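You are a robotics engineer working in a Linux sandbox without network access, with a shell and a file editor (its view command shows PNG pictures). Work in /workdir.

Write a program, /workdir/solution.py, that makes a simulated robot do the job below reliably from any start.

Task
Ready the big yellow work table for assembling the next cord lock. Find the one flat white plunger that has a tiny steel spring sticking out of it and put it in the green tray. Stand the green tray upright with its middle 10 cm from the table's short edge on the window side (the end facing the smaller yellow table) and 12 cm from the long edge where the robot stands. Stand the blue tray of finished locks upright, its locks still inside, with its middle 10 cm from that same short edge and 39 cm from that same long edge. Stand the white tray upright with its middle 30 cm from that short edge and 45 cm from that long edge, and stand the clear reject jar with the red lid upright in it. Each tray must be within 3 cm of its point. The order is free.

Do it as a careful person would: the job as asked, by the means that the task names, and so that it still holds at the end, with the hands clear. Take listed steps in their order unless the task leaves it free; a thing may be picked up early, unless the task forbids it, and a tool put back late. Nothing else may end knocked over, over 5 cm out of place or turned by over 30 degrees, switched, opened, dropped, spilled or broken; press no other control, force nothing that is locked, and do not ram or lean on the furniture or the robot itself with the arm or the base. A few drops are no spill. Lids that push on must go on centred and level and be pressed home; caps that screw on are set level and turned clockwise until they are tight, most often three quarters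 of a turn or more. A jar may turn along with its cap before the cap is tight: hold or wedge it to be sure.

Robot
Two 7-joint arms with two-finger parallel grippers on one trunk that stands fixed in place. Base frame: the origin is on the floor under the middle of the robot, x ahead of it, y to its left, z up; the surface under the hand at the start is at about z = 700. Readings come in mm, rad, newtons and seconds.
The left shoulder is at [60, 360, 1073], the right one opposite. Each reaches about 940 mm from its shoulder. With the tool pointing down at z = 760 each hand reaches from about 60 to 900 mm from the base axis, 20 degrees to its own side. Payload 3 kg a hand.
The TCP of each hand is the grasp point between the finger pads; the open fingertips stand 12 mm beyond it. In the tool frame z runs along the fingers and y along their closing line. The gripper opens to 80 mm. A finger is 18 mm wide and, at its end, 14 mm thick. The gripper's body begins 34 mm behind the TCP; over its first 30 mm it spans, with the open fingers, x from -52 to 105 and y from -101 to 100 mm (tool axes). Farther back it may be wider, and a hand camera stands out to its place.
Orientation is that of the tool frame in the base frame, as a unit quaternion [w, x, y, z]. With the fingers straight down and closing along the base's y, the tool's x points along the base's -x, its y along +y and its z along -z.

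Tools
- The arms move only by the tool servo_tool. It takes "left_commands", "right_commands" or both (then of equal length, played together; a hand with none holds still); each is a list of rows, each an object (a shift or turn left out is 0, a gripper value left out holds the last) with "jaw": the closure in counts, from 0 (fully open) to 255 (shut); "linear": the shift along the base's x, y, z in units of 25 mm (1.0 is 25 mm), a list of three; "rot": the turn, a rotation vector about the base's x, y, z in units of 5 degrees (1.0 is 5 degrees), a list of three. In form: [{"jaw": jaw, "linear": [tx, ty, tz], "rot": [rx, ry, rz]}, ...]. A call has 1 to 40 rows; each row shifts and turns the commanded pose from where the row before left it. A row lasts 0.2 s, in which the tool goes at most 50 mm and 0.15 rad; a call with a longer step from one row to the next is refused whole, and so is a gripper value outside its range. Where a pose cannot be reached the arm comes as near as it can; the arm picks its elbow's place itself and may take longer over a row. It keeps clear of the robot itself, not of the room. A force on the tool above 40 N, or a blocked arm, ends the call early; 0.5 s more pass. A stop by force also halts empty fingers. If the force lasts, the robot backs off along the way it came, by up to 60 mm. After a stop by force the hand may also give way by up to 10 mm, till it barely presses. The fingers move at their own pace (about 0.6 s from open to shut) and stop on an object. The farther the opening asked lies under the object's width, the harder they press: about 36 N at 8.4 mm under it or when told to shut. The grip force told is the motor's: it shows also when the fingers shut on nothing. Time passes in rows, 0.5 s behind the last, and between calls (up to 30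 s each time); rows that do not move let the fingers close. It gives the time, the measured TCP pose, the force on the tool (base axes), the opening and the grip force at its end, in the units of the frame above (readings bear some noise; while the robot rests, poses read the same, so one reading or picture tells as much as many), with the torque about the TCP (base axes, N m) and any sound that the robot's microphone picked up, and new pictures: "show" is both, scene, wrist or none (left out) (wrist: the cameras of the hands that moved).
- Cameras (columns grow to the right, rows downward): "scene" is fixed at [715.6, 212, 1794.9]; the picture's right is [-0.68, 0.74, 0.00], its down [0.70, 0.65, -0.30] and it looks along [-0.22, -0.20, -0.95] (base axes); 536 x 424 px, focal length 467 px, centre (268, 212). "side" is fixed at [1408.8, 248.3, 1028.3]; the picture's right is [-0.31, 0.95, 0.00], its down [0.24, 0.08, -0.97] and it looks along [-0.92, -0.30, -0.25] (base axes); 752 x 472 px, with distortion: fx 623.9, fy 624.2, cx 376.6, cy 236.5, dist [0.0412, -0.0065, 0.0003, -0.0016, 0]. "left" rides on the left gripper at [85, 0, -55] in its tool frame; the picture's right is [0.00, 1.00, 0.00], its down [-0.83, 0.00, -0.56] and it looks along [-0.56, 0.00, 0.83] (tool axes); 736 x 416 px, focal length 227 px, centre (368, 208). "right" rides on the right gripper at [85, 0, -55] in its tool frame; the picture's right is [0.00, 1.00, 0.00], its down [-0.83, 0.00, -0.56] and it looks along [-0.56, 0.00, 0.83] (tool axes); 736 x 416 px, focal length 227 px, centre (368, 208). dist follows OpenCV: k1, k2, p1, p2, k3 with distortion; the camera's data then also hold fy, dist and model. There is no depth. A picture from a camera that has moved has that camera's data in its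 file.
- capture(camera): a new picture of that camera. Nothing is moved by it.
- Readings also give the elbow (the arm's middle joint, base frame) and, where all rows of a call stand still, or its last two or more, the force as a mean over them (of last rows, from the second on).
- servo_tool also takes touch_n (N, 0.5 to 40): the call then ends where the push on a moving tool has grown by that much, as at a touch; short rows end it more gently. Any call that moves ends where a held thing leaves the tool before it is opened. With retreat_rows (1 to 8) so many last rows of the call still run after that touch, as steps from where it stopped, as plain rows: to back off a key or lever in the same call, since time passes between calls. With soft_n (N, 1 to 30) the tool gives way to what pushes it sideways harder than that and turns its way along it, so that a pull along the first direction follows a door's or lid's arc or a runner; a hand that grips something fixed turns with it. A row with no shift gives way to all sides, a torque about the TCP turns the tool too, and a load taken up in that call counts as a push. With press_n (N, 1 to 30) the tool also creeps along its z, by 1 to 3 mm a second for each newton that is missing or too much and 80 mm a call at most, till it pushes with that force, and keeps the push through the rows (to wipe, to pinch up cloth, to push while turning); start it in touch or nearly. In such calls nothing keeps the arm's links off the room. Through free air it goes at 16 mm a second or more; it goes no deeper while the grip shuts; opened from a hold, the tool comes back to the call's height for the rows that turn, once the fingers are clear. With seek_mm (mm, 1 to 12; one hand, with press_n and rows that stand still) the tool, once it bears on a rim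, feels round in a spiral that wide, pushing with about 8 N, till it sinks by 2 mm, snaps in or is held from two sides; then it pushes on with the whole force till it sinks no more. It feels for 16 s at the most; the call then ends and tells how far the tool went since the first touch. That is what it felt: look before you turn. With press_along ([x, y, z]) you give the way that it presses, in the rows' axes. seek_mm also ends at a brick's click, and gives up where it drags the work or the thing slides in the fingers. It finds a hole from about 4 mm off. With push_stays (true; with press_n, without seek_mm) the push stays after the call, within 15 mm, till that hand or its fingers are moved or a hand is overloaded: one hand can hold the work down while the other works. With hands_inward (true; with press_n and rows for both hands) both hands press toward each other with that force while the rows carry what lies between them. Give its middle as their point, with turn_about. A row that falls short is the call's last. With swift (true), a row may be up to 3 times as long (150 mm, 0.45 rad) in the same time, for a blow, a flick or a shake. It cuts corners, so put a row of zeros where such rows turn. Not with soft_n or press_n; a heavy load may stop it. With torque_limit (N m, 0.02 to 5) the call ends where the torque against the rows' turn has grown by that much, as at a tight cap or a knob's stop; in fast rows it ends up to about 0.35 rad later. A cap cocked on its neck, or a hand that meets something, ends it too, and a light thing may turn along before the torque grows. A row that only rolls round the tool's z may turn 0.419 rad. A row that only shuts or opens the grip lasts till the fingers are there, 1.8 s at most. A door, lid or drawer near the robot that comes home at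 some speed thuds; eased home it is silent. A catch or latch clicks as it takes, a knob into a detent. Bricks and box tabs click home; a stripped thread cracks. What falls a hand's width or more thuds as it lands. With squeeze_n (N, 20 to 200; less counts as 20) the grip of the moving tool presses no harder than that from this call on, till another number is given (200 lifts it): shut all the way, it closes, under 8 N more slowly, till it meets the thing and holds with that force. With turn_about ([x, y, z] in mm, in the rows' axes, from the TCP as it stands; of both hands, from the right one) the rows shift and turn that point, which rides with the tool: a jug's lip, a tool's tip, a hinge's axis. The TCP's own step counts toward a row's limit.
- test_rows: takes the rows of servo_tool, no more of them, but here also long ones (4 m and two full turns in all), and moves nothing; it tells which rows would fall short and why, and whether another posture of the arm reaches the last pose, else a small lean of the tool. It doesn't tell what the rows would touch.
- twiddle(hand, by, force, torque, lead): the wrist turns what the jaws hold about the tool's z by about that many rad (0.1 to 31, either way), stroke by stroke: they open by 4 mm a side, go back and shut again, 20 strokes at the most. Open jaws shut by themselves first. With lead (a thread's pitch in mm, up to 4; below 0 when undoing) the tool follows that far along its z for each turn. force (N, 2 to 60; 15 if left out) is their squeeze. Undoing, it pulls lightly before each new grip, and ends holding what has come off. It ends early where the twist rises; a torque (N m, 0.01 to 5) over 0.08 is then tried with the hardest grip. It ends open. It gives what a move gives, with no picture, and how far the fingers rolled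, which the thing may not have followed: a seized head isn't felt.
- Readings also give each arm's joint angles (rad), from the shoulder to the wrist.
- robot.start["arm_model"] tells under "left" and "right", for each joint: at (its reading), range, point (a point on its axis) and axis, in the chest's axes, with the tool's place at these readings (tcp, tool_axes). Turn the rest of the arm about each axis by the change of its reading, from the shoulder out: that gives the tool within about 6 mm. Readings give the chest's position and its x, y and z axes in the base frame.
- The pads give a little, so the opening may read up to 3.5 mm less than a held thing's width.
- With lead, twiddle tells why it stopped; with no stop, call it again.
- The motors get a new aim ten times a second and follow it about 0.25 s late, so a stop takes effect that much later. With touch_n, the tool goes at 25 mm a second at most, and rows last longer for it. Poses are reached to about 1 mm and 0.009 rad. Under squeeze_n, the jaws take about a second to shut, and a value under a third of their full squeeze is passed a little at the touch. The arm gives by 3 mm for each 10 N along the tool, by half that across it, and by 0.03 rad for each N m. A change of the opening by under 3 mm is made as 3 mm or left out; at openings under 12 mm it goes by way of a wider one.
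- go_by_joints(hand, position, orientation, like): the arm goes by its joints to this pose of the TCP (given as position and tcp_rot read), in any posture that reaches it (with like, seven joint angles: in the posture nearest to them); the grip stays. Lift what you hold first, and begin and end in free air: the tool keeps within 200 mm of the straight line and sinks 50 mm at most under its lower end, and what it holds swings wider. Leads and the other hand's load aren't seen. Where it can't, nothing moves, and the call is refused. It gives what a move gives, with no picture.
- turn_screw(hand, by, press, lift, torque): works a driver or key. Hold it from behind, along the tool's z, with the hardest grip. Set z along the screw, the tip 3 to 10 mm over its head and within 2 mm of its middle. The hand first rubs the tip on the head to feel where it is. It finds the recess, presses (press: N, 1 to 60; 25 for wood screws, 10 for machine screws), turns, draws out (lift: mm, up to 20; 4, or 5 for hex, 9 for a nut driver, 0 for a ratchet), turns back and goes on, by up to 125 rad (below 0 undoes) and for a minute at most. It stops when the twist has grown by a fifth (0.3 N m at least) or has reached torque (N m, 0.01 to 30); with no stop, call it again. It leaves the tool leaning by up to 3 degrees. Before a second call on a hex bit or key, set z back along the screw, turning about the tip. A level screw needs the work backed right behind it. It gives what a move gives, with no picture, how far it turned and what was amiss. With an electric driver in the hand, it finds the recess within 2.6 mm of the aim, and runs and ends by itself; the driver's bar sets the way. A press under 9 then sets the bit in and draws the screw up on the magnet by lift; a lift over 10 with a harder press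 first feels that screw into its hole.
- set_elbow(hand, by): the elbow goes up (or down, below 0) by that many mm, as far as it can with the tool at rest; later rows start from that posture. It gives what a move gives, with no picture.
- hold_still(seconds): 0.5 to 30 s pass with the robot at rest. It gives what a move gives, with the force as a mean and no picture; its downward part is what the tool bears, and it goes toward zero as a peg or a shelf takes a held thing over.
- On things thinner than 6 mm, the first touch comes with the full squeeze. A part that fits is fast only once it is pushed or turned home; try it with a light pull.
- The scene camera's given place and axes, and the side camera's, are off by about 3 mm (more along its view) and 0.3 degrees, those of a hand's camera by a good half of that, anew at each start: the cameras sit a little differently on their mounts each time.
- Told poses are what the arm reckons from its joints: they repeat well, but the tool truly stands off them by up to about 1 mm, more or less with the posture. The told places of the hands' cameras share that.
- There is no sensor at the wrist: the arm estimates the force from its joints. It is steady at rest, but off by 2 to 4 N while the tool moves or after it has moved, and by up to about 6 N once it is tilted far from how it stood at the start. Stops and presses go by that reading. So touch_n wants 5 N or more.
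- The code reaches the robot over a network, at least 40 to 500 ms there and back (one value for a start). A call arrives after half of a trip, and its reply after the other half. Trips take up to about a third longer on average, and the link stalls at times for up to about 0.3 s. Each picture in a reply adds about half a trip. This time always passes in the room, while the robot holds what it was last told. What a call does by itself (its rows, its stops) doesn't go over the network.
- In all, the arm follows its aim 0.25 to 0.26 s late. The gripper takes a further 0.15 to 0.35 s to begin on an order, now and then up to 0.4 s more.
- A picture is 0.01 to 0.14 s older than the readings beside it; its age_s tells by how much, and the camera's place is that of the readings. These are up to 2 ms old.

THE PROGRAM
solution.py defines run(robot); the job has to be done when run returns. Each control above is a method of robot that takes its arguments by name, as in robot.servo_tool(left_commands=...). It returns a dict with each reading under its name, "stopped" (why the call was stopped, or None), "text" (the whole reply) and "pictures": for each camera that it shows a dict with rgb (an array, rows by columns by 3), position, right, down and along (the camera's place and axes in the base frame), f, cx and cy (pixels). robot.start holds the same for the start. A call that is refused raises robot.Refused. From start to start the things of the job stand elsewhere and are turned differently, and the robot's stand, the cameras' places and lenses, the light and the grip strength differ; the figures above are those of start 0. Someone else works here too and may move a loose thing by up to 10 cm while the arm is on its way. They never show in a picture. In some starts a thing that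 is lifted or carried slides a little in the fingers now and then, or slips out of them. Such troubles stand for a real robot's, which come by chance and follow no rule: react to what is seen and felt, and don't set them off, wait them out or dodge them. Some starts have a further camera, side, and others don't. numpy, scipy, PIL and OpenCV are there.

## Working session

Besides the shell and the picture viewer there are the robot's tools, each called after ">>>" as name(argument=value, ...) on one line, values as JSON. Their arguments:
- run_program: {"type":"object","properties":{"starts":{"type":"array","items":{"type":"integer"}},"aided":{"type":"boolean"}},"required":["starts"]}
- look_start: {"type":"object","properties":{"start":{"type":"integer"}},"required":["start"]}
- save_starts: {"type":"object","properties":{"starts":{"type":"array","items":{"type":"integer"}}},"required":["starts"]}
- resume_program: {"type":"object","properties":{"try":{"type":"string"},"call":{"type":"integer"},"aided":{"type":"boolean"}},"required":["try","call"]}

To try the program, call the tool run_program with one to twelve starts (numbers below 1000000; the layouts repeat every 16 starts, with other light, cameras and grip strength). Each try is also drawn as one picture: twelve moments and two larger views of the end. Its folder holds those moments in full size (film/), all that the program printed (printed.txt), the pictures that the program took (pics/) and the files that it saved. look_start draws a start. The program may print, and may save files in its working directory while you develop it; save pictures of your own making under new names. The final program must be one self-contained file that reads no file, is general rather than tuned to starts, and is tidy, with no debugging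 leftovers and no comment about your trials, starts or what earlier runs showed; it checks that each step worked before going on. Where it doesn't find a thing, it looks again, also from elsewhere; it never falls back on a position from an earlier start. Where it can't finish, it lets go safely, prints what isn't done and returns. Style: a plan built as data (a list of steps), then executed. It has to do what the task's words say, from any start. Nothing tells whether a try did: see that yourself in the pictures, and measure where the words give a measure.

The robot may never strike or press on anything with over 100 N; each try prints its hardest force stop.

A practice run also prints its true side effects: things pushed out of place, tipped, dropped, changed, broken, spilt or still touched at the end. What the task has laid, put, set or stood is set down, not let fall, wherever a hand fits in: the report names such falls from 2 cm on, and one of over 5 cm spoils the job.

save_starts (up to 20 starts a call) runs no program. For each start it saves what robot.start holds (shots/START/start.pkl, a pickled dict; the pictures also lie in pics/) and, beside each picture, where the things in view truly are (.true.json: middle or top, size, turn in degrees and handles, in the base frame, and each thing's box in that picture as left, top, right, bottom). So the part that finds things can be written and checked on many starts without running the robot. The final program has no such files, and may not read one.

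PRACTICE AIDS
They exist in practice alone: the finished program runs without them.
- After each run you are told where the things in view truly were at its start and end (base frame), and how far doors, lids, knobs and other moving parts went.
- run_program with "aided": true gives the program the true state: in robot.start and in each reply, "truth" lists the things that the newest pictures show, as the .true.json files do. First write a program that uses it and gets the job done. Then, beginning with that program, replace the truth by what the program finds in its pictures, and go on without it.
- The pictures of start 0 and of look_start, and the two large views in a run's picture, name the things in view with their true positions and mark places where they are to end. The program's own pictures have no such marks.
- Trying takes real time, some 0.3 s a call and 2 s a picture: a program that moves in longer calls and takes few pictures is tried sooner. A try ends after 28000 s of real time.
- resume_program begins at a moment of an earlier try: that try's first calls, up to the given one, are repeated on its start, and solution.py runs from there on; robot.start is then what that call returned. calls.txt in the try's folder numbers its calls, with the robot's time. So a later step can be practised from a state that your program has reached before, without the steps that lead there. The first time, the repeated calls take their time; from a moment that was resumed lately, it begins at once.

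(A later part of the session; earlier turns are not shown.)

```bash
cd /workdir && cat dev/s1_head.py dev/s2_view.py
```

```text
"""Ready the yellow work table for the next cord lock.

The spring plunger goes into the green tray, the three trays go to their points and the reject
jar into the white tray. Lengths are in mm, angles in degrees, places in the robot's base frame.
"""
import itertools
from collections import namedtuple

import cv2
import numpy as np
from scipy import ndimage
from scipy.optimize import minimize
from scipy.sparse import coo_matrix
from scipy.sparse.csgraph import dijkstra
from scipy.spatial.transform import Rotation

# ---------------------------------------------------------------------------- the job

# Steps as (action, thing, aim). A tray's aim is its distance from the table's short edge on the
# window side and from its front long edge.
PLAN = [
    ("put in", "plunger", "green tray"),
    ("stand at", "green tray", (100, 120)),
    ("stand at", "blue tray", (100, 390)),
    ("stand at", "white tray", (300, 450)),
    ("stand in", "jar", "white tray"),
]

# Top outline (length, width, corner radius), height and colour of what is recognised by its top.
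Shape = namedtuple("Shape", "length width corner height colour")
SHAPES = {
    "green tray": Shape(146, 116, 18, 35, "green"),
    "blue tray": Shape(156, 126, 18, 35, "blue"),
    "white tray": Shape(126, 106, 18, 30, "white"),
    "jar": Shape(54, 54, 27, 91, "red"),
}
TABLE_Z = 700.0
TRAY_FLOOR = 4.0
TRAY_LIP = 3.0       # the lip stands out beyond the wall
TRAY_DRAFT = 10.0    # the walls lean outward
JAR_BULGE = 5.0      # the body stands out beyond the lid

HANDS = ("left", "right")
SHOULDER = {"left": np.array([60.0, 360.0, 1073.0]), "right": np.array([60.0, -360.0, 1073.0])}
CAMERA_IN_TOOL = np.array([85.0, 0.0, -55.0])
UP = np.array([0.0, 0.0, 1.0])

Place = namedtuple("Place", "xy yaw score")


class Trouble(Exception):
    """A step did not work; the message tells what was seen or felt."""


# ---------------------------------------------------------------------------- geometry

def unit(angle):
    return np.array([np.cos(np.radians(angle)), np.sin(np.radians(angle))])


def bearing(vector):
    return float(np.degrees(np.arctan2(vector[1], vector[0])))


def wrap(angle, period=360.0):
    return (angle + period / 2) % period - period / 2


def turned(points, angle):
    """Plane points turned about the origin."""
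    c, s = unit(angle)
    return np.asarray(points, float) @ np.array([[c, s], [-s, c]])


def at_height(xy, z):
    xy = np.asarray(xy, float)
    return np.concatenate([xy, np.broadcast_to(z, xy.shape[:-1])[..., None]], -1)


def box_distance(points, length, width, corner):
    """Signed distance of plane points from a rounded rectangle about the origin."""
    q = np.abs(points) - [length / 2 - corner, width / 2 - corner]
    return np.linalg.norm(np.maximum(q, 0), axis=-1) + np.minimum(q.max(-1), 0) - corner


def outline(shape, spacing=5.0):
    """Points round a shape's top and their outward normals."""
    half = np.array([shape.length, shape.width]) / 2 - shape.corner
    points, normals = [], []
    for side, sign in enumerate([(1, 1), (-1, 1), (-1, -1), (1, -1)]):
        for angle in np.arange(0, 90, np.degrees(spacing / shape.corner)):
            normals.append(unit(90 * side + angle))
            points.append(half * sign + shape.corner * normals[-1])
        normal, onward = unit(90 * side + 90), unit(90 * side + 180)
        for run_length in np.arange(0, 2 * half[side % 2], spacing):
            normals.append(normal)
            points.append(half * sign + shape.corner * normal + run_length * onward)
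    return np.array(points), np.array(normals)


def disc(radius):
    reach = np.arange(-int(radius), int(radius) + 1)
    return (np.hypot(*np.meshgrid(reach, reach)) <= radius).astype(np.uint8)


class Grid:
    """A level raster, indexed by [x, y]."""

    def __init__(self, low, high, cell):
        self.low, self.cell = np.asarray(low, float), cell
        axes = [np.arange(a, b + cell / 2, cell) for a, b in zip(low, high)]
        self.xy = np.stack(np.meshgrid(*axes, indexing="ij"), -1)
        self.shape = self.xy.shape[:2]

    @classmethod
    def about(cls, centre, reach, cell):
        reach = round(reach / cell) * cell
        return cls(np.asarray(centre, float) - reach, np.asarray(centre, float) + reach, cell)

    def index(self, xy):
        ij = np.clip(np.rint((np.asarray(xy) - self.low) / self.cell).astype(int), 0, np.array(self.shape) - 1)
        return ij[..., 0], ij[..., 1]


def correlate(image, kernel):
    return cv2.filter2D(image.astype(np.float32), -1, kernel.astype(np.float32), borderType=cv2.BORDER_CONSTANT)


def tool_pose(reading, hand):
    w, x, y, z = reading[hand + "_tcp_rot"]
    return np.array(reading[hand + "_position"], float), Rotation.from_quat([x, y, z, w]).as_matrix()


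# ---------------------------------------------------------------------------- pictures

class View:
    """One picture with its camera, its colour masks and the pixels that the robot leaves free."""

    def __init__(self, camera, picture, reading):
        self.position = np.array(picture["position"], float)
        self.axes = np.array([picture["right"], picture["down"], picture["along"]], float)
        self.focal = picture["f"]
        self.centre = np.array([picture["cx"], picture["cy"]]) - 0.5
        self.rgb = np.asarray(picture["rgb"], np.float32)
        self.clear = np.ones(self.rgb.shape[:2], bool)
        for hand in HANDS:
            (self._hide_gripper if hand == camera else self._hide_arm)(hand, reading)
        self.colour = self._colours()

    def project(self, points):
        """Pixels of points; those behind the camera fall outside the picture."""
        local = (points - self.position) @ self.axes.T
        pixels = self.centre + self.focal * local[..., :2] / np.maximum(local[..., 2:], 1.0)
        return np.where(local[..., 2:] > 1.0, np.clip(pixels, -9e3, 9e3), -9e3).astype(np.float32)

    def sample(self, image, points):
        """The image's values at a raster of points, zero outside the picture."""
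        return cv2.remap(image.astype(np.float32), self.project(points), None, cv2.INTER_LINEAR)

    def sees(self, points):
        return self.sample(self.clear, points) > 0.99

    def hide(self, points):
        """Leave out the part of the picture that a convex body covers."""
        hull = np.rint(cv2.convexHull(self.project(points))).astype(np.int32)
        self.clear = cv2.fillConvexPoly(self.clear.astype(np.uint8), hull, 0) > 0

    def _rays(self, step):
        rows, columns = np.indices(self.rgb.shape[:2])[:, ::step, ::step]
        local = (np.stack([columns, rows], -1) - self.centre) / self.focal
        rays = at_height(local, 1.0) @ self.axes
        return rays / np.linalg.norm(rays, axis=-1, keepdims=True)

    def _hide_arm(self, hand, reading):
        tcp, axes = tool_pose(reading, hand)
        chain = np.array([SHOULDER[hand] - 300 * UP, SHOULDER[hand], reading[hand + "_elbow"],
                          tcp - 240 * axes[:, 2], tcp - 70 * axes[:, 2]])
        balls = np.linspace(chain[:-1], chain[1:], 7).reshape(-1, 3) - self.position
        misses = np.sum(balls ** 2, -1) - np.maximum(self._rays(4) @ balls.T, 0) ** 2
        free = (misses.min(-1) > 115 ** 2).astype(np.uint8)
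        self.clear &= cv2.resize(free, self.clear.shape[::-1], interpolation=cv2.INTER_NEAREST) > 0

    def _hide_gripper(self, hand, reading):
        tcp, axes = tool_pose(reading, hand)
        gap = reading[hand + "_width"] / 2
        section = [(gap - 2, 13.5), (gap + 15, 13.5), (gap + 32, -30), (gap + 32, -45), (gap - 2, -45)]
        for side in (-1, 1):
            self.hide(tcp + np.array([(x, side * y, z) for x in (-11, 11) for y, z in section]) @ axes.T)
        self.clear[int(self.project(tcp + axes @ [22.0, 0.0, -32.0])[1]):] = False

    def _colours(self):
        """Masks by hue and saturation; the table's own colour sets the scale for white."""
        hue, saturation, value = cv2.split(cv2.cvtColor(cv2.GaussianBlur(self.rgb, (0, 0), 0.6), cv2.COLOR_RGB2HSV))
        yellow = (hue > 24) & (hue < 58)
        wood = yellow & (saturation > 0.5) & (value > 50) & self.clear
        if wood.sum() < 500:
            raise Trouble("a picture shows no table")
        self.table_rgb = np.median(self.rgb[wood], axis=0)
        full, bright = np.median(saturation[wood]), np.median(value[wood])
        tinted = (saturation > 0.25) & (value > 25)
        table = yellow & (saturation > 0.58 * full) & (value > 0.25 * bright)
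        return {
            "table": table,
            "lit table": table & (value > 0.62 * bright),
            "white": (saturation <= 0.55 * full) & (value > 0.5 * bright) & ((saturation < 0.25) | (hue < 60)),
            "green": tinted & (hue > 75) & (hue < 170),
            "blue": tinted & (hue > 185) & (hue < 235),
            "purple": tinted & (hue > 250) & (hue < 320),
            "red": (saturation > 0.42) & (value > 0.3 * bright) & ((hue < 19) | (hue > 340)),
        }


def share(views, colour, points):
    """For a raster of points: the share of the views that show a colour there, and how many see it.

    Steep views count most, as grazing ones catch the window's glare.
    """
    total = weights = count = 0
    for view in views:
        seen = view.sees(points)
        sight = view.position - points
        weight = seen * (sight[..., 2] / np.linalg.norm(sight, axis=-1)) ** 3
        total = total + weight * view.sample(view.colour[colour], points)
        weights, count = weights + weight, count + seen
    return total / np.maximum(weights, 1e-6), count


class Table:
    """The table top's edges, measured in pictures."""

    def __init__(self, views):
        grid = Grid((-100, -1500), (1400, 1500), 3.0)
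        wood, count = share(views, "lit table", at_height(grid.xy, TABLE_Z))
        wood = cv2.morphologyEx((wood > 0.8).astype(np.uint8), cv2.MORPH_OPEN, disc(3))
        labels, number = ndimage.label(wood)
        if not number:
            raise Trouble("the table is not in view")
        top = labels == 1 + np.argmax(np.bincount(labels.ravel())[1:])
        top = ndimage.binary_fill_holes(top)
        border = grid.xy[top & ~ndimage.binary_erosion(top) & ndimage.binary_erosion(count > 0, iterations=3)]

        def straightness(angle):
            local = np.rint(turned(border, -angle) / grid.cell).astype(int)
            return sum(np.sum(np.convolve(np.bincount(c - c.min()), [1, 2, 1]) ** 2.0) for c in local.T)

        angle = max(np.arange(-45, 45, 0.1), key=straightness)
        sides = []
        for quarter in range(4):
            normal = unit(angle + 90 * quarter)
            offsets = border @ normal
            outer = offsets[offsets > np.percentile(grid.xy[top] @ normal, 85)]
            if not len(outer):
                outer = np.array([np.max(grid.xy[top] @ normal)])
            support = np.sum(np.abs(outer[:, None] - outer) < 5, axis=1)
            line = outer[np.abs(outer - outer[np.argmax(support)]) < 5]
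            sides.append((normal, line.mean(), len(line) * grid.cell))
        self.sides = [side[:2] for side in sides]

        # The window end is the short edge that has the smaller yellow table beyond it.
        first = int(sides[0][1] + sides[2][1] < sides[1][1] + sides[3][1])
        others = grid.xy[(wood > 0) & ~top & (count > 1)]
        end = max((first, first + 2), key=lambda k: np.sum(others @ sides[k][0] > sides[k][1] + 100) - sides[k][1])
        # The front edge is the worker's: seen from there the window end lies to the left.
        self.end, self.front = sides[end], sides[(end + 1) % 4]
        if min(self.end[2], self.front[2]) < 250:
            raise Trouble("too little of the table's edges is in view")
        self.yaw = bearing(-self.front[0])

    def point(self, from_end, from_front):
        return self.end[0] * (self.end[1] - from_end) + self.front[0] * (self.front[1] - from_front)

    def inset(self, xy):
        """How far points lie inside the table's edges."""
        return np.min([offset - xy @ normal for normal, offset in self.sides], axis=0)


def match_top(shape, views, grid, allowed, z):
    """Where in the grid a shape's top matches best: its colour along the rim, none round it."""
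    colour, count = share(views, shape.colour, at_height(grid.xy, z))
    signed = (2 * colour - 1) * (count > 0)
    patch = Grid.about((0, 0), np.hypot(shape.length, shape.width) / 2 + 14, grid.cell).xy
    best = Place(None, 0.0, -np.inf)
    for yaw in np.arange(0, 180, 180 if shape.corner * 2 == shape.length else 6):
        distance = box_distance(turned(patch, -yaw), *shape[:3])
        rim, around = (distance < -2) & (distance > -18), (distance > 2) & (distance < 12)
        score = np.where(allowed, correlate(signed, rim / rim.sum() - around / around.sum()) / 2, -1)
        peak = np.unravel_index(np.argmax(score), grid.shape)
        if score[peak] > best.score:
            best = Place(grid.xy[peak], yaw, float(score[peak]))
    return best


def fit_top(shape, views, place, z):
    """Fit a shape's top outline to the colour's edges; the score is the share of it that agrees."""
    points, normals = outline(shape)
    xy, yaw, score = np.array(place.xy, float), place.yaw, 0.0
    for reach in (12.0, 8.0, 5.0, 4.0):
        offsets = np.arange(-reach, reach + 0.1, 0.5)
        spoke, normal = turned(points, yaw), turned(normals, yaw)
        probes = at_height((xy + spoke)[:, None] + offsets[:, None] * normal[:, None], z)
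        slopes = np.column_stack([normal, spoke[:, 0] * normal[:, 1] - spoke[:, 1] * normal[:, 0]])
        rows, gaps, weights, expected = [], [], [], 0
        for view in views:
            # Where the outer wall faces the camera, the colour's edge is not the top's.
            toward = np.sum(normal * (view.position[:2] - xy - spoke), -1) / (view.position[2] - z)
            usable = view.sees(probes).all(1) & (toward < (0.2 if shape.length > shape.width else 0.05))
            profile = view.sample(view.colour[shape.colour], probes)
            edge = usable & (profile[:, :2].mean(1) > 0.7) & (profile[:, -2:].mean(1) < 0.3)
            rows.append(slopes[edge])
            gaps.append(profile[edge].sum(1) * 0.5 - reach - 0.25)
            weights.append(np.full(edge.sum(), view.focal / (view.position[2] - z)))
            expected += usable.sum()
        rows, gaps, weights = np.concatenate(rows), np.concatenate(gaps), np.concatenate(weights)
        if len(gaps) < 8:
            return Place(xy, yaw, 0.0)
        step = np.zeros(3)
        for _ in range(6):
            weight = weights / weights.max() / (1 + ((gaps - rows @ step) / (reach / 3)) ** 2)
            step = np.linalg.solve(rows.T * weight @ rows + np.diag([0.2, 0.2, 200]), rows.T * weight @ gaps)
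        xy, yaw = xy + step[:2], yaw + np.degrees(step[2])
        score = np.sum(np.abs(gaps - rows @ step) < 3) / max(expected, 0.4 * len(points))
    return Place(xy, yaw, float(score))


def find(name, views, grid, allowed, raised=0.0):
    """The place of a tray or of the jar within the allowed cells, or None."""
    shape = SHAPES[name]
    z = TABLE_Z + shape.height + raised
    rough = match_top(shape, views, grid, allowed, z)
    if rough.score < 0.3:
        return None
    place = fit_top(shape, views, rough, z)
    sure = place.score > 0.8 if len(views) == 1 else rough.score > 0.62
    return place if sure else None


def body_points(name, place, margin):
    """Points round the top and the foot of a tray or of the jar."""
    shape = SHAPES[name]
    points, normals = outline(shape, 10.0)
    rim = place.xy + turned(points + normals * (margin + JAR_BULGE * (name == "jar")), place.yaw)
    return np.vstack([at_height(rim, TABLE_Z), at_height(rim, TABLE_Z + shape.height)])


def white_area(view, name, place):
    """How much white lies on a tray's floor, in square mm."""
    length, width = SHAPES[name][:2]
    floor = Grid((10 - length / 2, 10 - width / 2), (length / 2 - 10, width / 2 - 10), 1.0).xy
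    points = at_height(place.xy + turned(floor, place.yaw), TABLE_Z + TRAY_FLOOR + 5)
    white = view.sample(view.colour["white"], points) * view.sees(points) > 0.5
    white &= box_distance(floor, length - 20, width - 20, 12) < 0
    return float(cv2.morphologyEx(white.astype(np.uint8), cv2.MORPH_OPEN, disc(1.5)).sum())
```

```bash
cd /workdir && cat dev/s3_plunger.py dev/s4_plan.py
```

```text
def plunger_face(points):
    """How white a plunger's top is at points of its own frame: x along it, the spring toward -y."""
    x, y = np.abs(points[..., 0]), points[..., 1]
    body = box_distance(points - [0, 1], 18.2, 12.2, 2.5)
    holes = 2.0 - np.hypot(x - 5, y + 1)
    slot = np.minimum(1.5 - x, -y)
    face = np.clip(0.5 - np.maximum(body, holes), 0, 1)
    return face * (1 - 0.5 * np.clip(0.5 + slot, 0, 1))


def spring_plungers(view, table):
    """The plungers in a close view, best first; the score tells how plainly a spring sticks out."""
    z = TABLE_Z + 3.5
    height = view.position[2] - z
    # Blue beyond the table's own share of it marks white plastic and steel, in light or shade.
    pale = view.rgb[..., 2] - view.rgb[..., 0] * view.table_rgb[2] / view.table_rgb[0]
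    grid = Grid.about(view.position[:2] + view.axes[2, :2] * 0.7 * height, 1.3 * height, 0.7)
    flat = view.sample(pale, at_height(grid.xy, z))
    usable = view.sees(at_height(grid.xy, z)) & (table.inset(grid.xy) > -10)
    usable = cv2.erode(usable.astype(np.uint8), disc(11 / grid.cell)) > 0

    patch = Grid.about((0, 0), 11, grid.cell).xy
    window = np.linalg.norm(patch, axis=-1) < 11
    mean = correlate(flat, window / window.sum())
    spread = np.sqrt(np.maximum(correlate(flat ** 2, window / window.sum()) - mean ** 2, 15 ** 2))
    match, yaws = np.zeros(grid.shape), np.zeros(grid.shape)
    for yaw in range(0, 360, 10):
        face = plunger_face(turned(patch, -yaw))
        face = window * (face - face[window].mean()) / face[window].std() / window.sum()
        score = correlate(flat, face) / spread
        yaws[score > match] = yaw
        match = np.maximum(match, score)
    peaks = usable & (match > 0.6) & (match == ndimage.maximum_filter(match, 11))

    patch = Grid.about((0, 0), 11, 0.5).xy
    window = box_distance(patch - [0, 1], 22, 16, 4) < 0
    face = plunger_face(patch)[window]
    stub = Grid((-5, -11.5), (5, -8), 0.5).xy

    def paleness(points, pose):
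        return view.sample(pale, at_height(pose[:2] + turned(points, pose[2]), z))

    def misfit(pose):
        return -np.corrcoef(paleness(patch, pose)[window], face)[0, 1]

    found = []
    for xy, yaw in zip(grid.xy[peaks], yaws[peaks]):
        start = np.append(xy, yaw)
        simplex = np.vstack([start, start + np.diag([0.7, 0.7, 5.0])])
        fit = minimize(misfit, start, method="Nelder-Mead", options={"initial_simplex": simplex, "maxfev": 60})
        white = np.median(paleness(patch, fit.x)[window][face > 0.9])
        across = paleness(stub, fit.x) / max(white, 1.0)
        flanks = max(across[:5].mean(), across[-5:].mean(), 0.04) - 0.04
        ridge = min(np.percentile(across[8:13].max(0), 25), 0.5) - 2.5 * flanks
        if -fit.fun > 0.75:
            found.append(Place(fit.x[:2], fit.x[2], float(ridge)))
    return sorted(found, key=lambda place: -place.score)


# ---------------------------------------------------------------------------- the arms' reach
# A hand's pose is [x, y, z, yaw, lean x, lean y]. The camera faces along the yaw and the fingers
# close across it; the lean is the way and the angle by which they point off straight down.

YAW_MIDDLE = {"left": -45.0, "right": 45.0}   # middle of the last joint's range, from the arm's bearing
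PARKED = {"left": np.array([330.0, 380, 1100, -15, 0, 0]), "right": np.array([330.0, -380, 1100, 15, 0, 0])}
OVER_TABLE = {"left": np.array([560.0, 230, 1100, 0, 0, 0]), "right": np.array([560.0, -230, 1100, 0, 0, 0])}
FREE_Z = TABLE_Z + 160.0                      # above this a hand clears all that it passes


def tool_axes(poses):
    flat = np.reshape(poses, (-1, 6))
    lean = Rotation.from_rotvec(np.radians(flat[:, [5, 4, 3]]) * [1, -1, 0])
    yaw = Rotation.from_rotvec(np.radians(flat[:, 3:4]) * UP)
    return ((lean * yaw).as_matrix() * [-1, 1, -1]).reshape(np.shape(poses)[:-1] + (3, 3))


def arm_bearing(hand, xy):
    return np.degrees(np.arctan2(xy[..., 1] - SHOULDER[hand][1], xy[..., 0] - SHOULDER[hand][0]))


def wrist_yaw(hand, xy, yaw):
    """The same heading, counted so that it lies in the last joint's range."""
    middle = arm_bearing(hand, xy) + YAW_MIDDLE[hand]
    return middle + wrap(yaw - middle)


def wrist_span(hand, poses):
    """Distance from shoulder to wrist, and the angle of the wrist joint with the elbow up."""
    upper_arm, forearm = 326.6, 392.8
    along = tool_axes(poses)[..., 2]
    to_flange = poses[..., :3] - 207 * along - SHOULDER[hand]
    axial = np.sum(to_flange * along, -1)
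    radial = np.linalg.norm(to_flange - axial[..., None] * along, axis=-1) - 88
    span = np.hypot(axial, radial)
    corner = np.arccos(np.clip((forearm ** 2 + span ** 2 - upper_arm ** 2) / (2 * forearm * span), -1, 1))
    return span, 77.9 - np.degrees(np.arctan2(axial, radial) + corner)


def reach_margin(hand, poses):
    """How far poses stay from the arm's limits, about in mm; below zero they are out of reach."""
    span, wrist = wrist_span(hand, poses)
    twist = np.abs(poses[..., 3] - arm_bearing(hand, poses) - YAW_MIDDLE[hand])
    return np.min([714 - span, span - 218, 3 * (wrist + 30), 2 * (154 - twist)], axis=0)


def along_tool(pose, distance):
    return pose + np.append(distance * tool_axes(pose)[:, 2], np.zeros(3))


def raised(pose, height):
    return pose + [0, 0, height, 0, 0, 0]


def swing(hand, start, end):
    """Poses from one pose to another by way of free air, in an arc round the shoulder."""
    if np.linalg.norm(end[:2] - start[:2]) < 20 and np.abs(end[3:] - start[3:]).max() < 15:
        return end[None]
    corners = np.array([start, raised(start, max(FREE_Z - start[2], 0)), raised(end, max(FREE_Z - end[2], 0)), end])
    corners[:, :2] = np.column_stack([np.linalg.norm(corners[:, :2] - SHOULDER[hand][:2], axis=1),
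                                      arm_bearing(hand, corners)])
    poses = np.vstack([np.linspace(corners[k], corners[k + 1], n + 1)[1:] for k, n in enumerate((2, 6, 2))])
    outward = unit(poses[:, 1]).T
    poses[:, :2] = SHOULDER[hand][:2] + poses[:, :1] * outward
    for _ in range(30):
        span = wrist_span(hand, poses[:-1])[0]
        poses[:-1, :2] += 5.0 * ((span < 226) * 1.0 - (span > 716))[:, None] * outward[:-1]
    return poses


def looking_poses(xy, height):
    """(hand, pose) pairs that show a point of the table from a camera this high, steepest first."""
    for ahead in np.arange(0.22, 1.5, 0.08) * height:
        lean = np.clip(np.degrees(np.arctan2(ahead, height)) - 22, 0, 30)
        for hand in sorted(HANDS, key=lambda hand: np.linalg.norm(xy - SHOULDER[hand][:2])):
            yaw = arm_bearing(hand, xy)
            pose = np.array([*(xy - ahead * unit(yaw)), TABLE_Z + height, yaw, *(lean * unit(yaw))])
            pose[:3] -= tool_axes(pose) @ CAMERA_IN_TOOL
            if reach_margin(hand, pose) > 5:
                yield hand, pose


# ---------------------------------------------------------------------------- grasps and routes

MAP = Grid((-200, -1100), (1400, 1100), 5.0)
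HEIGHT_OF = {"small parts": 25.0, "red": 48.0, "purple": 105.0}   # of what is not part of the job
HAND_BODY = np.vstack([at_height(Grid((-40, -105), (40, 105), 10).xy.reshape(-1, 2), -34.0),
                       at_height(Grid((-60, -30), (110, 30), 10).xy.reshape(-1, 2), -42.0)])

# How far back the hand stops for a last look, and how far a thing's middle keeps from the table's edge.
HOVER = {"plunger": 55.0, "jar": 85.0, "green tray": 75.0, "blue tray": 75.0, "white tray": 75.0}
EDGE_ROOM = {"plunger": 35.0, "jar": 55.0, "green tray": 80.0, "blue tray": 85.0, "white tray": 75.0}

# A hold says how the hand stands to the thing's middle, with offset and lean in the hand's heading.
Hold = namedtuple("Hold", "hand offset z lean opening")
Grasp = namedtuple("Grasp", "hold yaw cost")
Route = namedtuple("Route", "grasp poses arrives cost")
# A goal is reached within `slack` of `xy`, best with the hand's yaw at `yaw` plus whole `period`s.
Goal = namedtuple("Goal", "xy slack yaw period into")


def clutter_heights(views, table):
    """Heights over the table of whatever the views show besides bare table top."""
    wood, count = share(views, "table", at_height(MAP.xy, TABLE_Z + 6))
    on_table = table.inset(MAP.xy) > 8
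    covered = ((wood < 0.5) & (count > 0) & on_table).astype(np.uint8)
    heights = HEIGHT_OF["small parts"] * cv2.morphologyEx(covered, cv2.MORPH_OPEN, np.ones((2, 2), np.uint8))
    for colour, level in (("red", 42.0), ("purple", 72.0)):
        labels, number = ndimage.label((share(views, colour, at_height(MAP.xy, TABLE_Z + level))[0] > 0.5) & on_table)
        for label in range(1, number + 1):
            cells = np.argwhere(labels == label)[:, ::-1].astype(np.int32)
            if len(cells) > 40:
                solid = cv2.fillConvexPoly(np.zeros(MAP.shape, np.uint8), cv2.convexHull(cells), 1)
                heights = np.maximum(heights, HEIGHT_OF[colour] * cv2.dilate(solid, disc(level / 35)))
    return heights


def footprint(name, place, points):
    """Signed distance of plane points from a thing's outline."""
    size = SHAPES[name][:3] if name in SHAPES else (18, 26, 6)
    return box_distance(turned(points - place.xy, -place.yaw), *size) - JAR_BULGE * (name == "jar")


def hand_poses(hold, xy, yaw, lift=0.0):
    """The hand's poses with the held thing's middle at xy."""
    xy = np.asarray(xy, float)
    rest = np.broadcast_to([hold.z + lift, yaw, *turned(hold.lean, yaw)], xy.shape[:-1] + (4,))
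    return np.concatenate([xy + turned(hold.offset, yaw), rest], -1)


def hand_points(hold, fingers=True):
    """The hand's underside about the thing's middle, in the hand's heading, as heights over the table."""
    tips = [(x, side * (hold.opening / 2 + y), z) for x in (-9, 0, 9) for side in (-1, 1)
            for y, z in ((0, 12), (7, 12), (14, 12), (24, -12))]
    pose = hand_poses(hold, (0, 0), 0)
    points = np.vstack([HAND_BODY, tips]) if fingers else HAND_BODY
    return pose[:3] - TABLE_Z * UP + points @ tool_axes(pose).T


def lift_needed(heights, points, xy, yaw):
    """How far a body of points must rise at each xy to clear the heights; below zero it is clear."""
    i, j = MAP.index(xy)
    di, dj = np.rint(turned(points[:, :2], yaw) / MAP.cell).astype(int).T
    under = heights.take((i * MAP.shape[1] + j)[..., None] + di * MAP.shape[1] + dj, mode="clip")
    return np.where(under > 0, under - points[:, 2].astype(np.float32), -50).max(-1)


def tray_grasps(name, place):
    """One finger inside a wall and one outside, leaning as the wall does."""
    shape, depth = SHAPES[name], 6.0
    for hand in HANDS:
        for wall in range(4):
            to_wall = shape[wall % 2] / 2 - TRAY_LIP - 1.5 - depth * np.tan(np.radians(TRAY_DRAFT))
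            for side in (-1, 1):
                for pitch, shift in ((0, 0), (15, -20), (-22, 20)):
                    hold = Hold(hand, (shift, -side * to_wall), TABLE_Z + shape.height - depth,
                                (pitch, side * TRAY_DRAFT), 28.0)
                    yaw = wrist_yaw(hand, place.xy, place.yaw + 90 * wall + 90 * side)
                    yield Grasp(hold, yaw, 30.0 * abs(pitch) + 60.0 * (wall % 2 == 0))


def jar_grasps(place, raised_by):
    """Across the body below the lid, as low as the hand's palm allows."""
    lid = SHAPES["jar"]
    for hand in HANDS:
        for pitch in (0, 12, -12, 22, -22):
            cos, sin = unit(abs(pitch))
            z = TABLE_Z + raised_by + lid.height - (28 - lid.corner * sin) / cos
            for yaw in range(0, 360, 15):
                yield Grasp(Hold(hand, (0, 0), z, (pitch, 0), 80.0), wrist_yaw(hand, place.xy, yaw), 30.0 * abs(pitch))


def plunger_grasps(place, view, table):
    """End to end, with the fingers where the view shows the least in their way."""
    patch = Grid.about((0, 0), 32, 0.5).xy
    points = at_height(place.xy + turned(patch, place.yaw), TABLE_Z + 3.5)
    others = (view.sample(view.colour["table"], points) < 0.5) & view.sees(points)
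    others &= (table.inset(points[..., :2]) > 8) & (np.abs(patch[..., 0]) > 11.5)

    def crowding(option):
        opening, shift = option
        under = (np.abs(patch[..., 0]) < opening / 2 + 16) & (np.abs(patch[..., 1] - 1 - shift) < 11)
        return 0.25 * np.sum(others & under) + 3 * abs(shift) + 4 * (30 - opening)

    opening, shift = min(((o, s) for o in (30, 27, 24) for s in (0, -2, 2, -4, 4)), key=crowding)
    for hand in HANDS:
        for side in (-1, 1):
            for pitch in (0, 10, -10, 20, -20, -30):
                cos, sin = unit(pitch)
                pinch = 12 * sin - np.sign(pitch) * (9 * cos - cos / max(abs(sin), 1 / 9))
                hold = Hold(hand, (side * (1 + shift) - pinch, 0), TABLE_Z + 12 * cos + 9 * abs(sin) + 1,
                            (pitch, 0), opening)
                yield Grasp(hold, wrist_yaw(hand, place.xy, place.yaw + 90 * side), 50.0 * abs(pitch))


class Router:
    """Finds low ways over the table for one held thing, in steps of place and of the hand's yaw."""

    STEP, TURN = 15.0, 15.0
    LOWEST, CLEARANCE = 12.0, 10.0
    DETOUR = 2500.0   # what stopping short of the goal is worth, in mm of free way

    def __init__(self, name, place, goal, table, heights, heights_at_goal, resting_cost):
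        self.name, self.place, self.goal, self.table = name, place, goal, table
        self.heights, self.heights_at_goal = (cv2.dilate(h.astype(np.float32), disc(2))
                                              for h in (heights, heights_at_goal))
        low = np.array([150.0, -800.0])
        self.grid = Grid(low + (goal.xy - low) % self.STEP, (1050, 800), self.STEP)
        self.yaws = wrap(goal.yaw, self.TURN) + np.arange(-300, 301, self.TURN)
        self.resting_cost = resting_cost(self.grid.xy)
        self.fields = {}

    def routes(self, grasps):
        """Routes for those grasps that fit, cheapest first; dear grasps are worked out only when needed."""
        found = []
        for grasp in sorted(filter(self._fits, grasps), key=lambda grasp: grasp.cost):
            while found and found[0].cost < 2 * grasp.cost:
                yield found.pop(0)
            route = self._route(grasp)
            if route:
                found = sorted(found + [route], key=lambda route: route.cost)
        yield from found

    def _fits(self, grasp):
        pose = hand_poses(grasp.hold, self.place.xy, grasp.yaw)
        points = hand_points(grasp.hold, fingers=self.name != "plunger")
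        return (reach_margin(grasp.hold.hand, np.array([pose, along_tool(pose, -HOVER[self.name])])).min() > 0
                and points[:, 2].min() > 0 and lift_needed(self.heights, points, self.place.xy, grasp.yaw) < -2)

    def _load(self, grasp):
        """The underside of hand and thing together."""
        patch = Grid.about((0, 0), 90, 10.0).xy.reshape(-1, 2)
        own = Place(np.zeros(2), self.place.yaw - grasp.yaw, 0)
        return np.vstack([at_height(patch[footprint(self.name, own, patch) < 6], 0.0), hand_points(grasp.hold)])

    def _field(self, grasp):
        """For every node, the cost of the best way on to a resting place and the next node on it."""
        hold, load, grid, goal = grasp.hold, self._load(grasp), self.grid, self.goal
        shape = self.yaws.shape + grid.shape
        toll, finish = np.full(shape, np.inf), np.full(shape, np.inf)
        inset = self.table.inset(grid.xy)
        off_goal = np.linalg.norm(grid.xy - goal.xy, axis=-1)
        overhang = np.maximum(EDGE_ROOM[self.name] - inset, 0)
        for k, yaw in enumerate(self.yaws):
            margin = np.minimum(*(reach_margin(hold.hand, hand_poses(hold, grid.xy, yaw, lift)) for lift in (0, 50)))
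            open_ = (margin > 0) & (inset > 0)
            if not open_.any():
                continue
            lift = np.full(grid.shape, -50.0)
            lift[open_] = lift_needed(self.heights, load, grid.xy[open_], yaw)
            above = np.maximum(lift + self.CLEARANCE - self.LOWEST, 0)
            strain = np.maximum(25 - margin, 0)
            cost = 1 + (above / 10) ** 2 + ndimage.gaussian_filter(above, 1.0) / 6 + strain / 10 + overhang / 6
            toll[k][open_] = cost[open_]

            askew = 6 * abs(wrap(yaw - goal.yaw, goal.period)) + 10 * strain
            roomy = open_ & ndimage.binary_erosion(lift < -2) & (overhang == 0)
            finish[k][roomy] = (self.DETOUR + self.resting_cost + askew)[roomy]
            there = open_ & (off_goal <= goal.slack)
            there[there] = lift_needed(self.heights_at_goal, load, grid.xy[there], yaw) < -2
            finish[k][there] = (1 + 40 * off_goal + askew)[there]

        nodes = np.arange(toll.size).reshape(shape)
        ends = np.isfinite(finish)
        links = [(nodes[ends], np.full(ends.sum(), toll.size), finish[ends])]
        for move in ((1, 0, 0), (0, 1, 0), (0, 0, 1), (0, 1, 1), (0, 1, -1)):
            here = tuple(slice(max(-m, 0), n - max(m, 0)) for m, n in zip(move, shape))
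            there = tuple(slice(max(m, 0), n - max(-m, 0)) for m, n in zip(move, shape))
            cost = (toll[here] + toll[there]) / 2 * self.STEP * np.linalg.norm(move)
            links.append(tuple(part[np.isfinite(cost)] for part in (nodes[here], nodes[there], cost)))
        first, second, cost = map(np.concatenate, zip(*links))
        graph = coo_matrix((cost, (first, second)), shape=(toll.size + 1,) * 2).tocsr()
        remaining, onward = dijkstra(graph, directed=False, indices=toll.size, return_predecessors=True)
        return remaining[:-1].reshape(shape), onward

    def _route(self, grasp):
        hold = grasp.hold
        if hold not in self.fields:
            self.fields[hold] = self._field(grasp)
        remaining, onward = self.fields[hold]
        start = np.array([(grasp.yaw - self.yaws[0]) / self.TURN, *((self.place.xy - self.grid.low) / self.STEP)])
        around = np.clip(np.floor(start).astype(int) + np.argwhere(np.ones((2, 2, 2))), 0, np.array(remaining.shape) - 1)
        node = min(np.ravel_multi_index(around.T, remaining.shape), key=remaining.take)
        cost = remaining.take(node)
        if not np.isfinite(cost):
            return None
        path = [start]
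        while node != remaining.size:
            path.append(np.unravel_index(node, remaining.shape))
            node = onward[node]
        path = np.array(path, float)
        for _ in range(3):
            path[1:-1] = (path[:-2] + 2 * path[1:-1] + path[2:]) / 4
        yaws, places = self.yaws[0] + path[:, 0] * self.TURN, self.grid.low + path[:, 1:] * self.STEP

        load = self._load(grasp)
        lifts = np.array([lift_needed(self.heights, load, xy, yaw) for xy, yaw in zip(places, yaws)]) + self.CLEARANCE
        lifts = ndimage.maximum_filter1d(np.maximum(lifts, self.LOWEST), 3)
        steps = np.arange(len(lifts))
        lifts = np.max(lifts - 12.0 * np.abs(steps[:, None] - steps), axis=1)
        poses = np.array([hand_poses(hold, *state) for state in zip(places, yaws, lifts)])
        strain = max(25 - reach_margin(hold.hand, hand_poses(hold, self.place.xy, grasp.yaw)), 0)
        twist = abs(grasp.yaw - arm_bearing(hold.hand, self.place.xy))
        arrives = np.linalg.norm(places[-1] - self.goal.xy) <= self.goal.slack + 1e-6
        return Route(grasp, poses, arrives, cost + grasp.cost + 10 * strain + 0.5 * twist)
```

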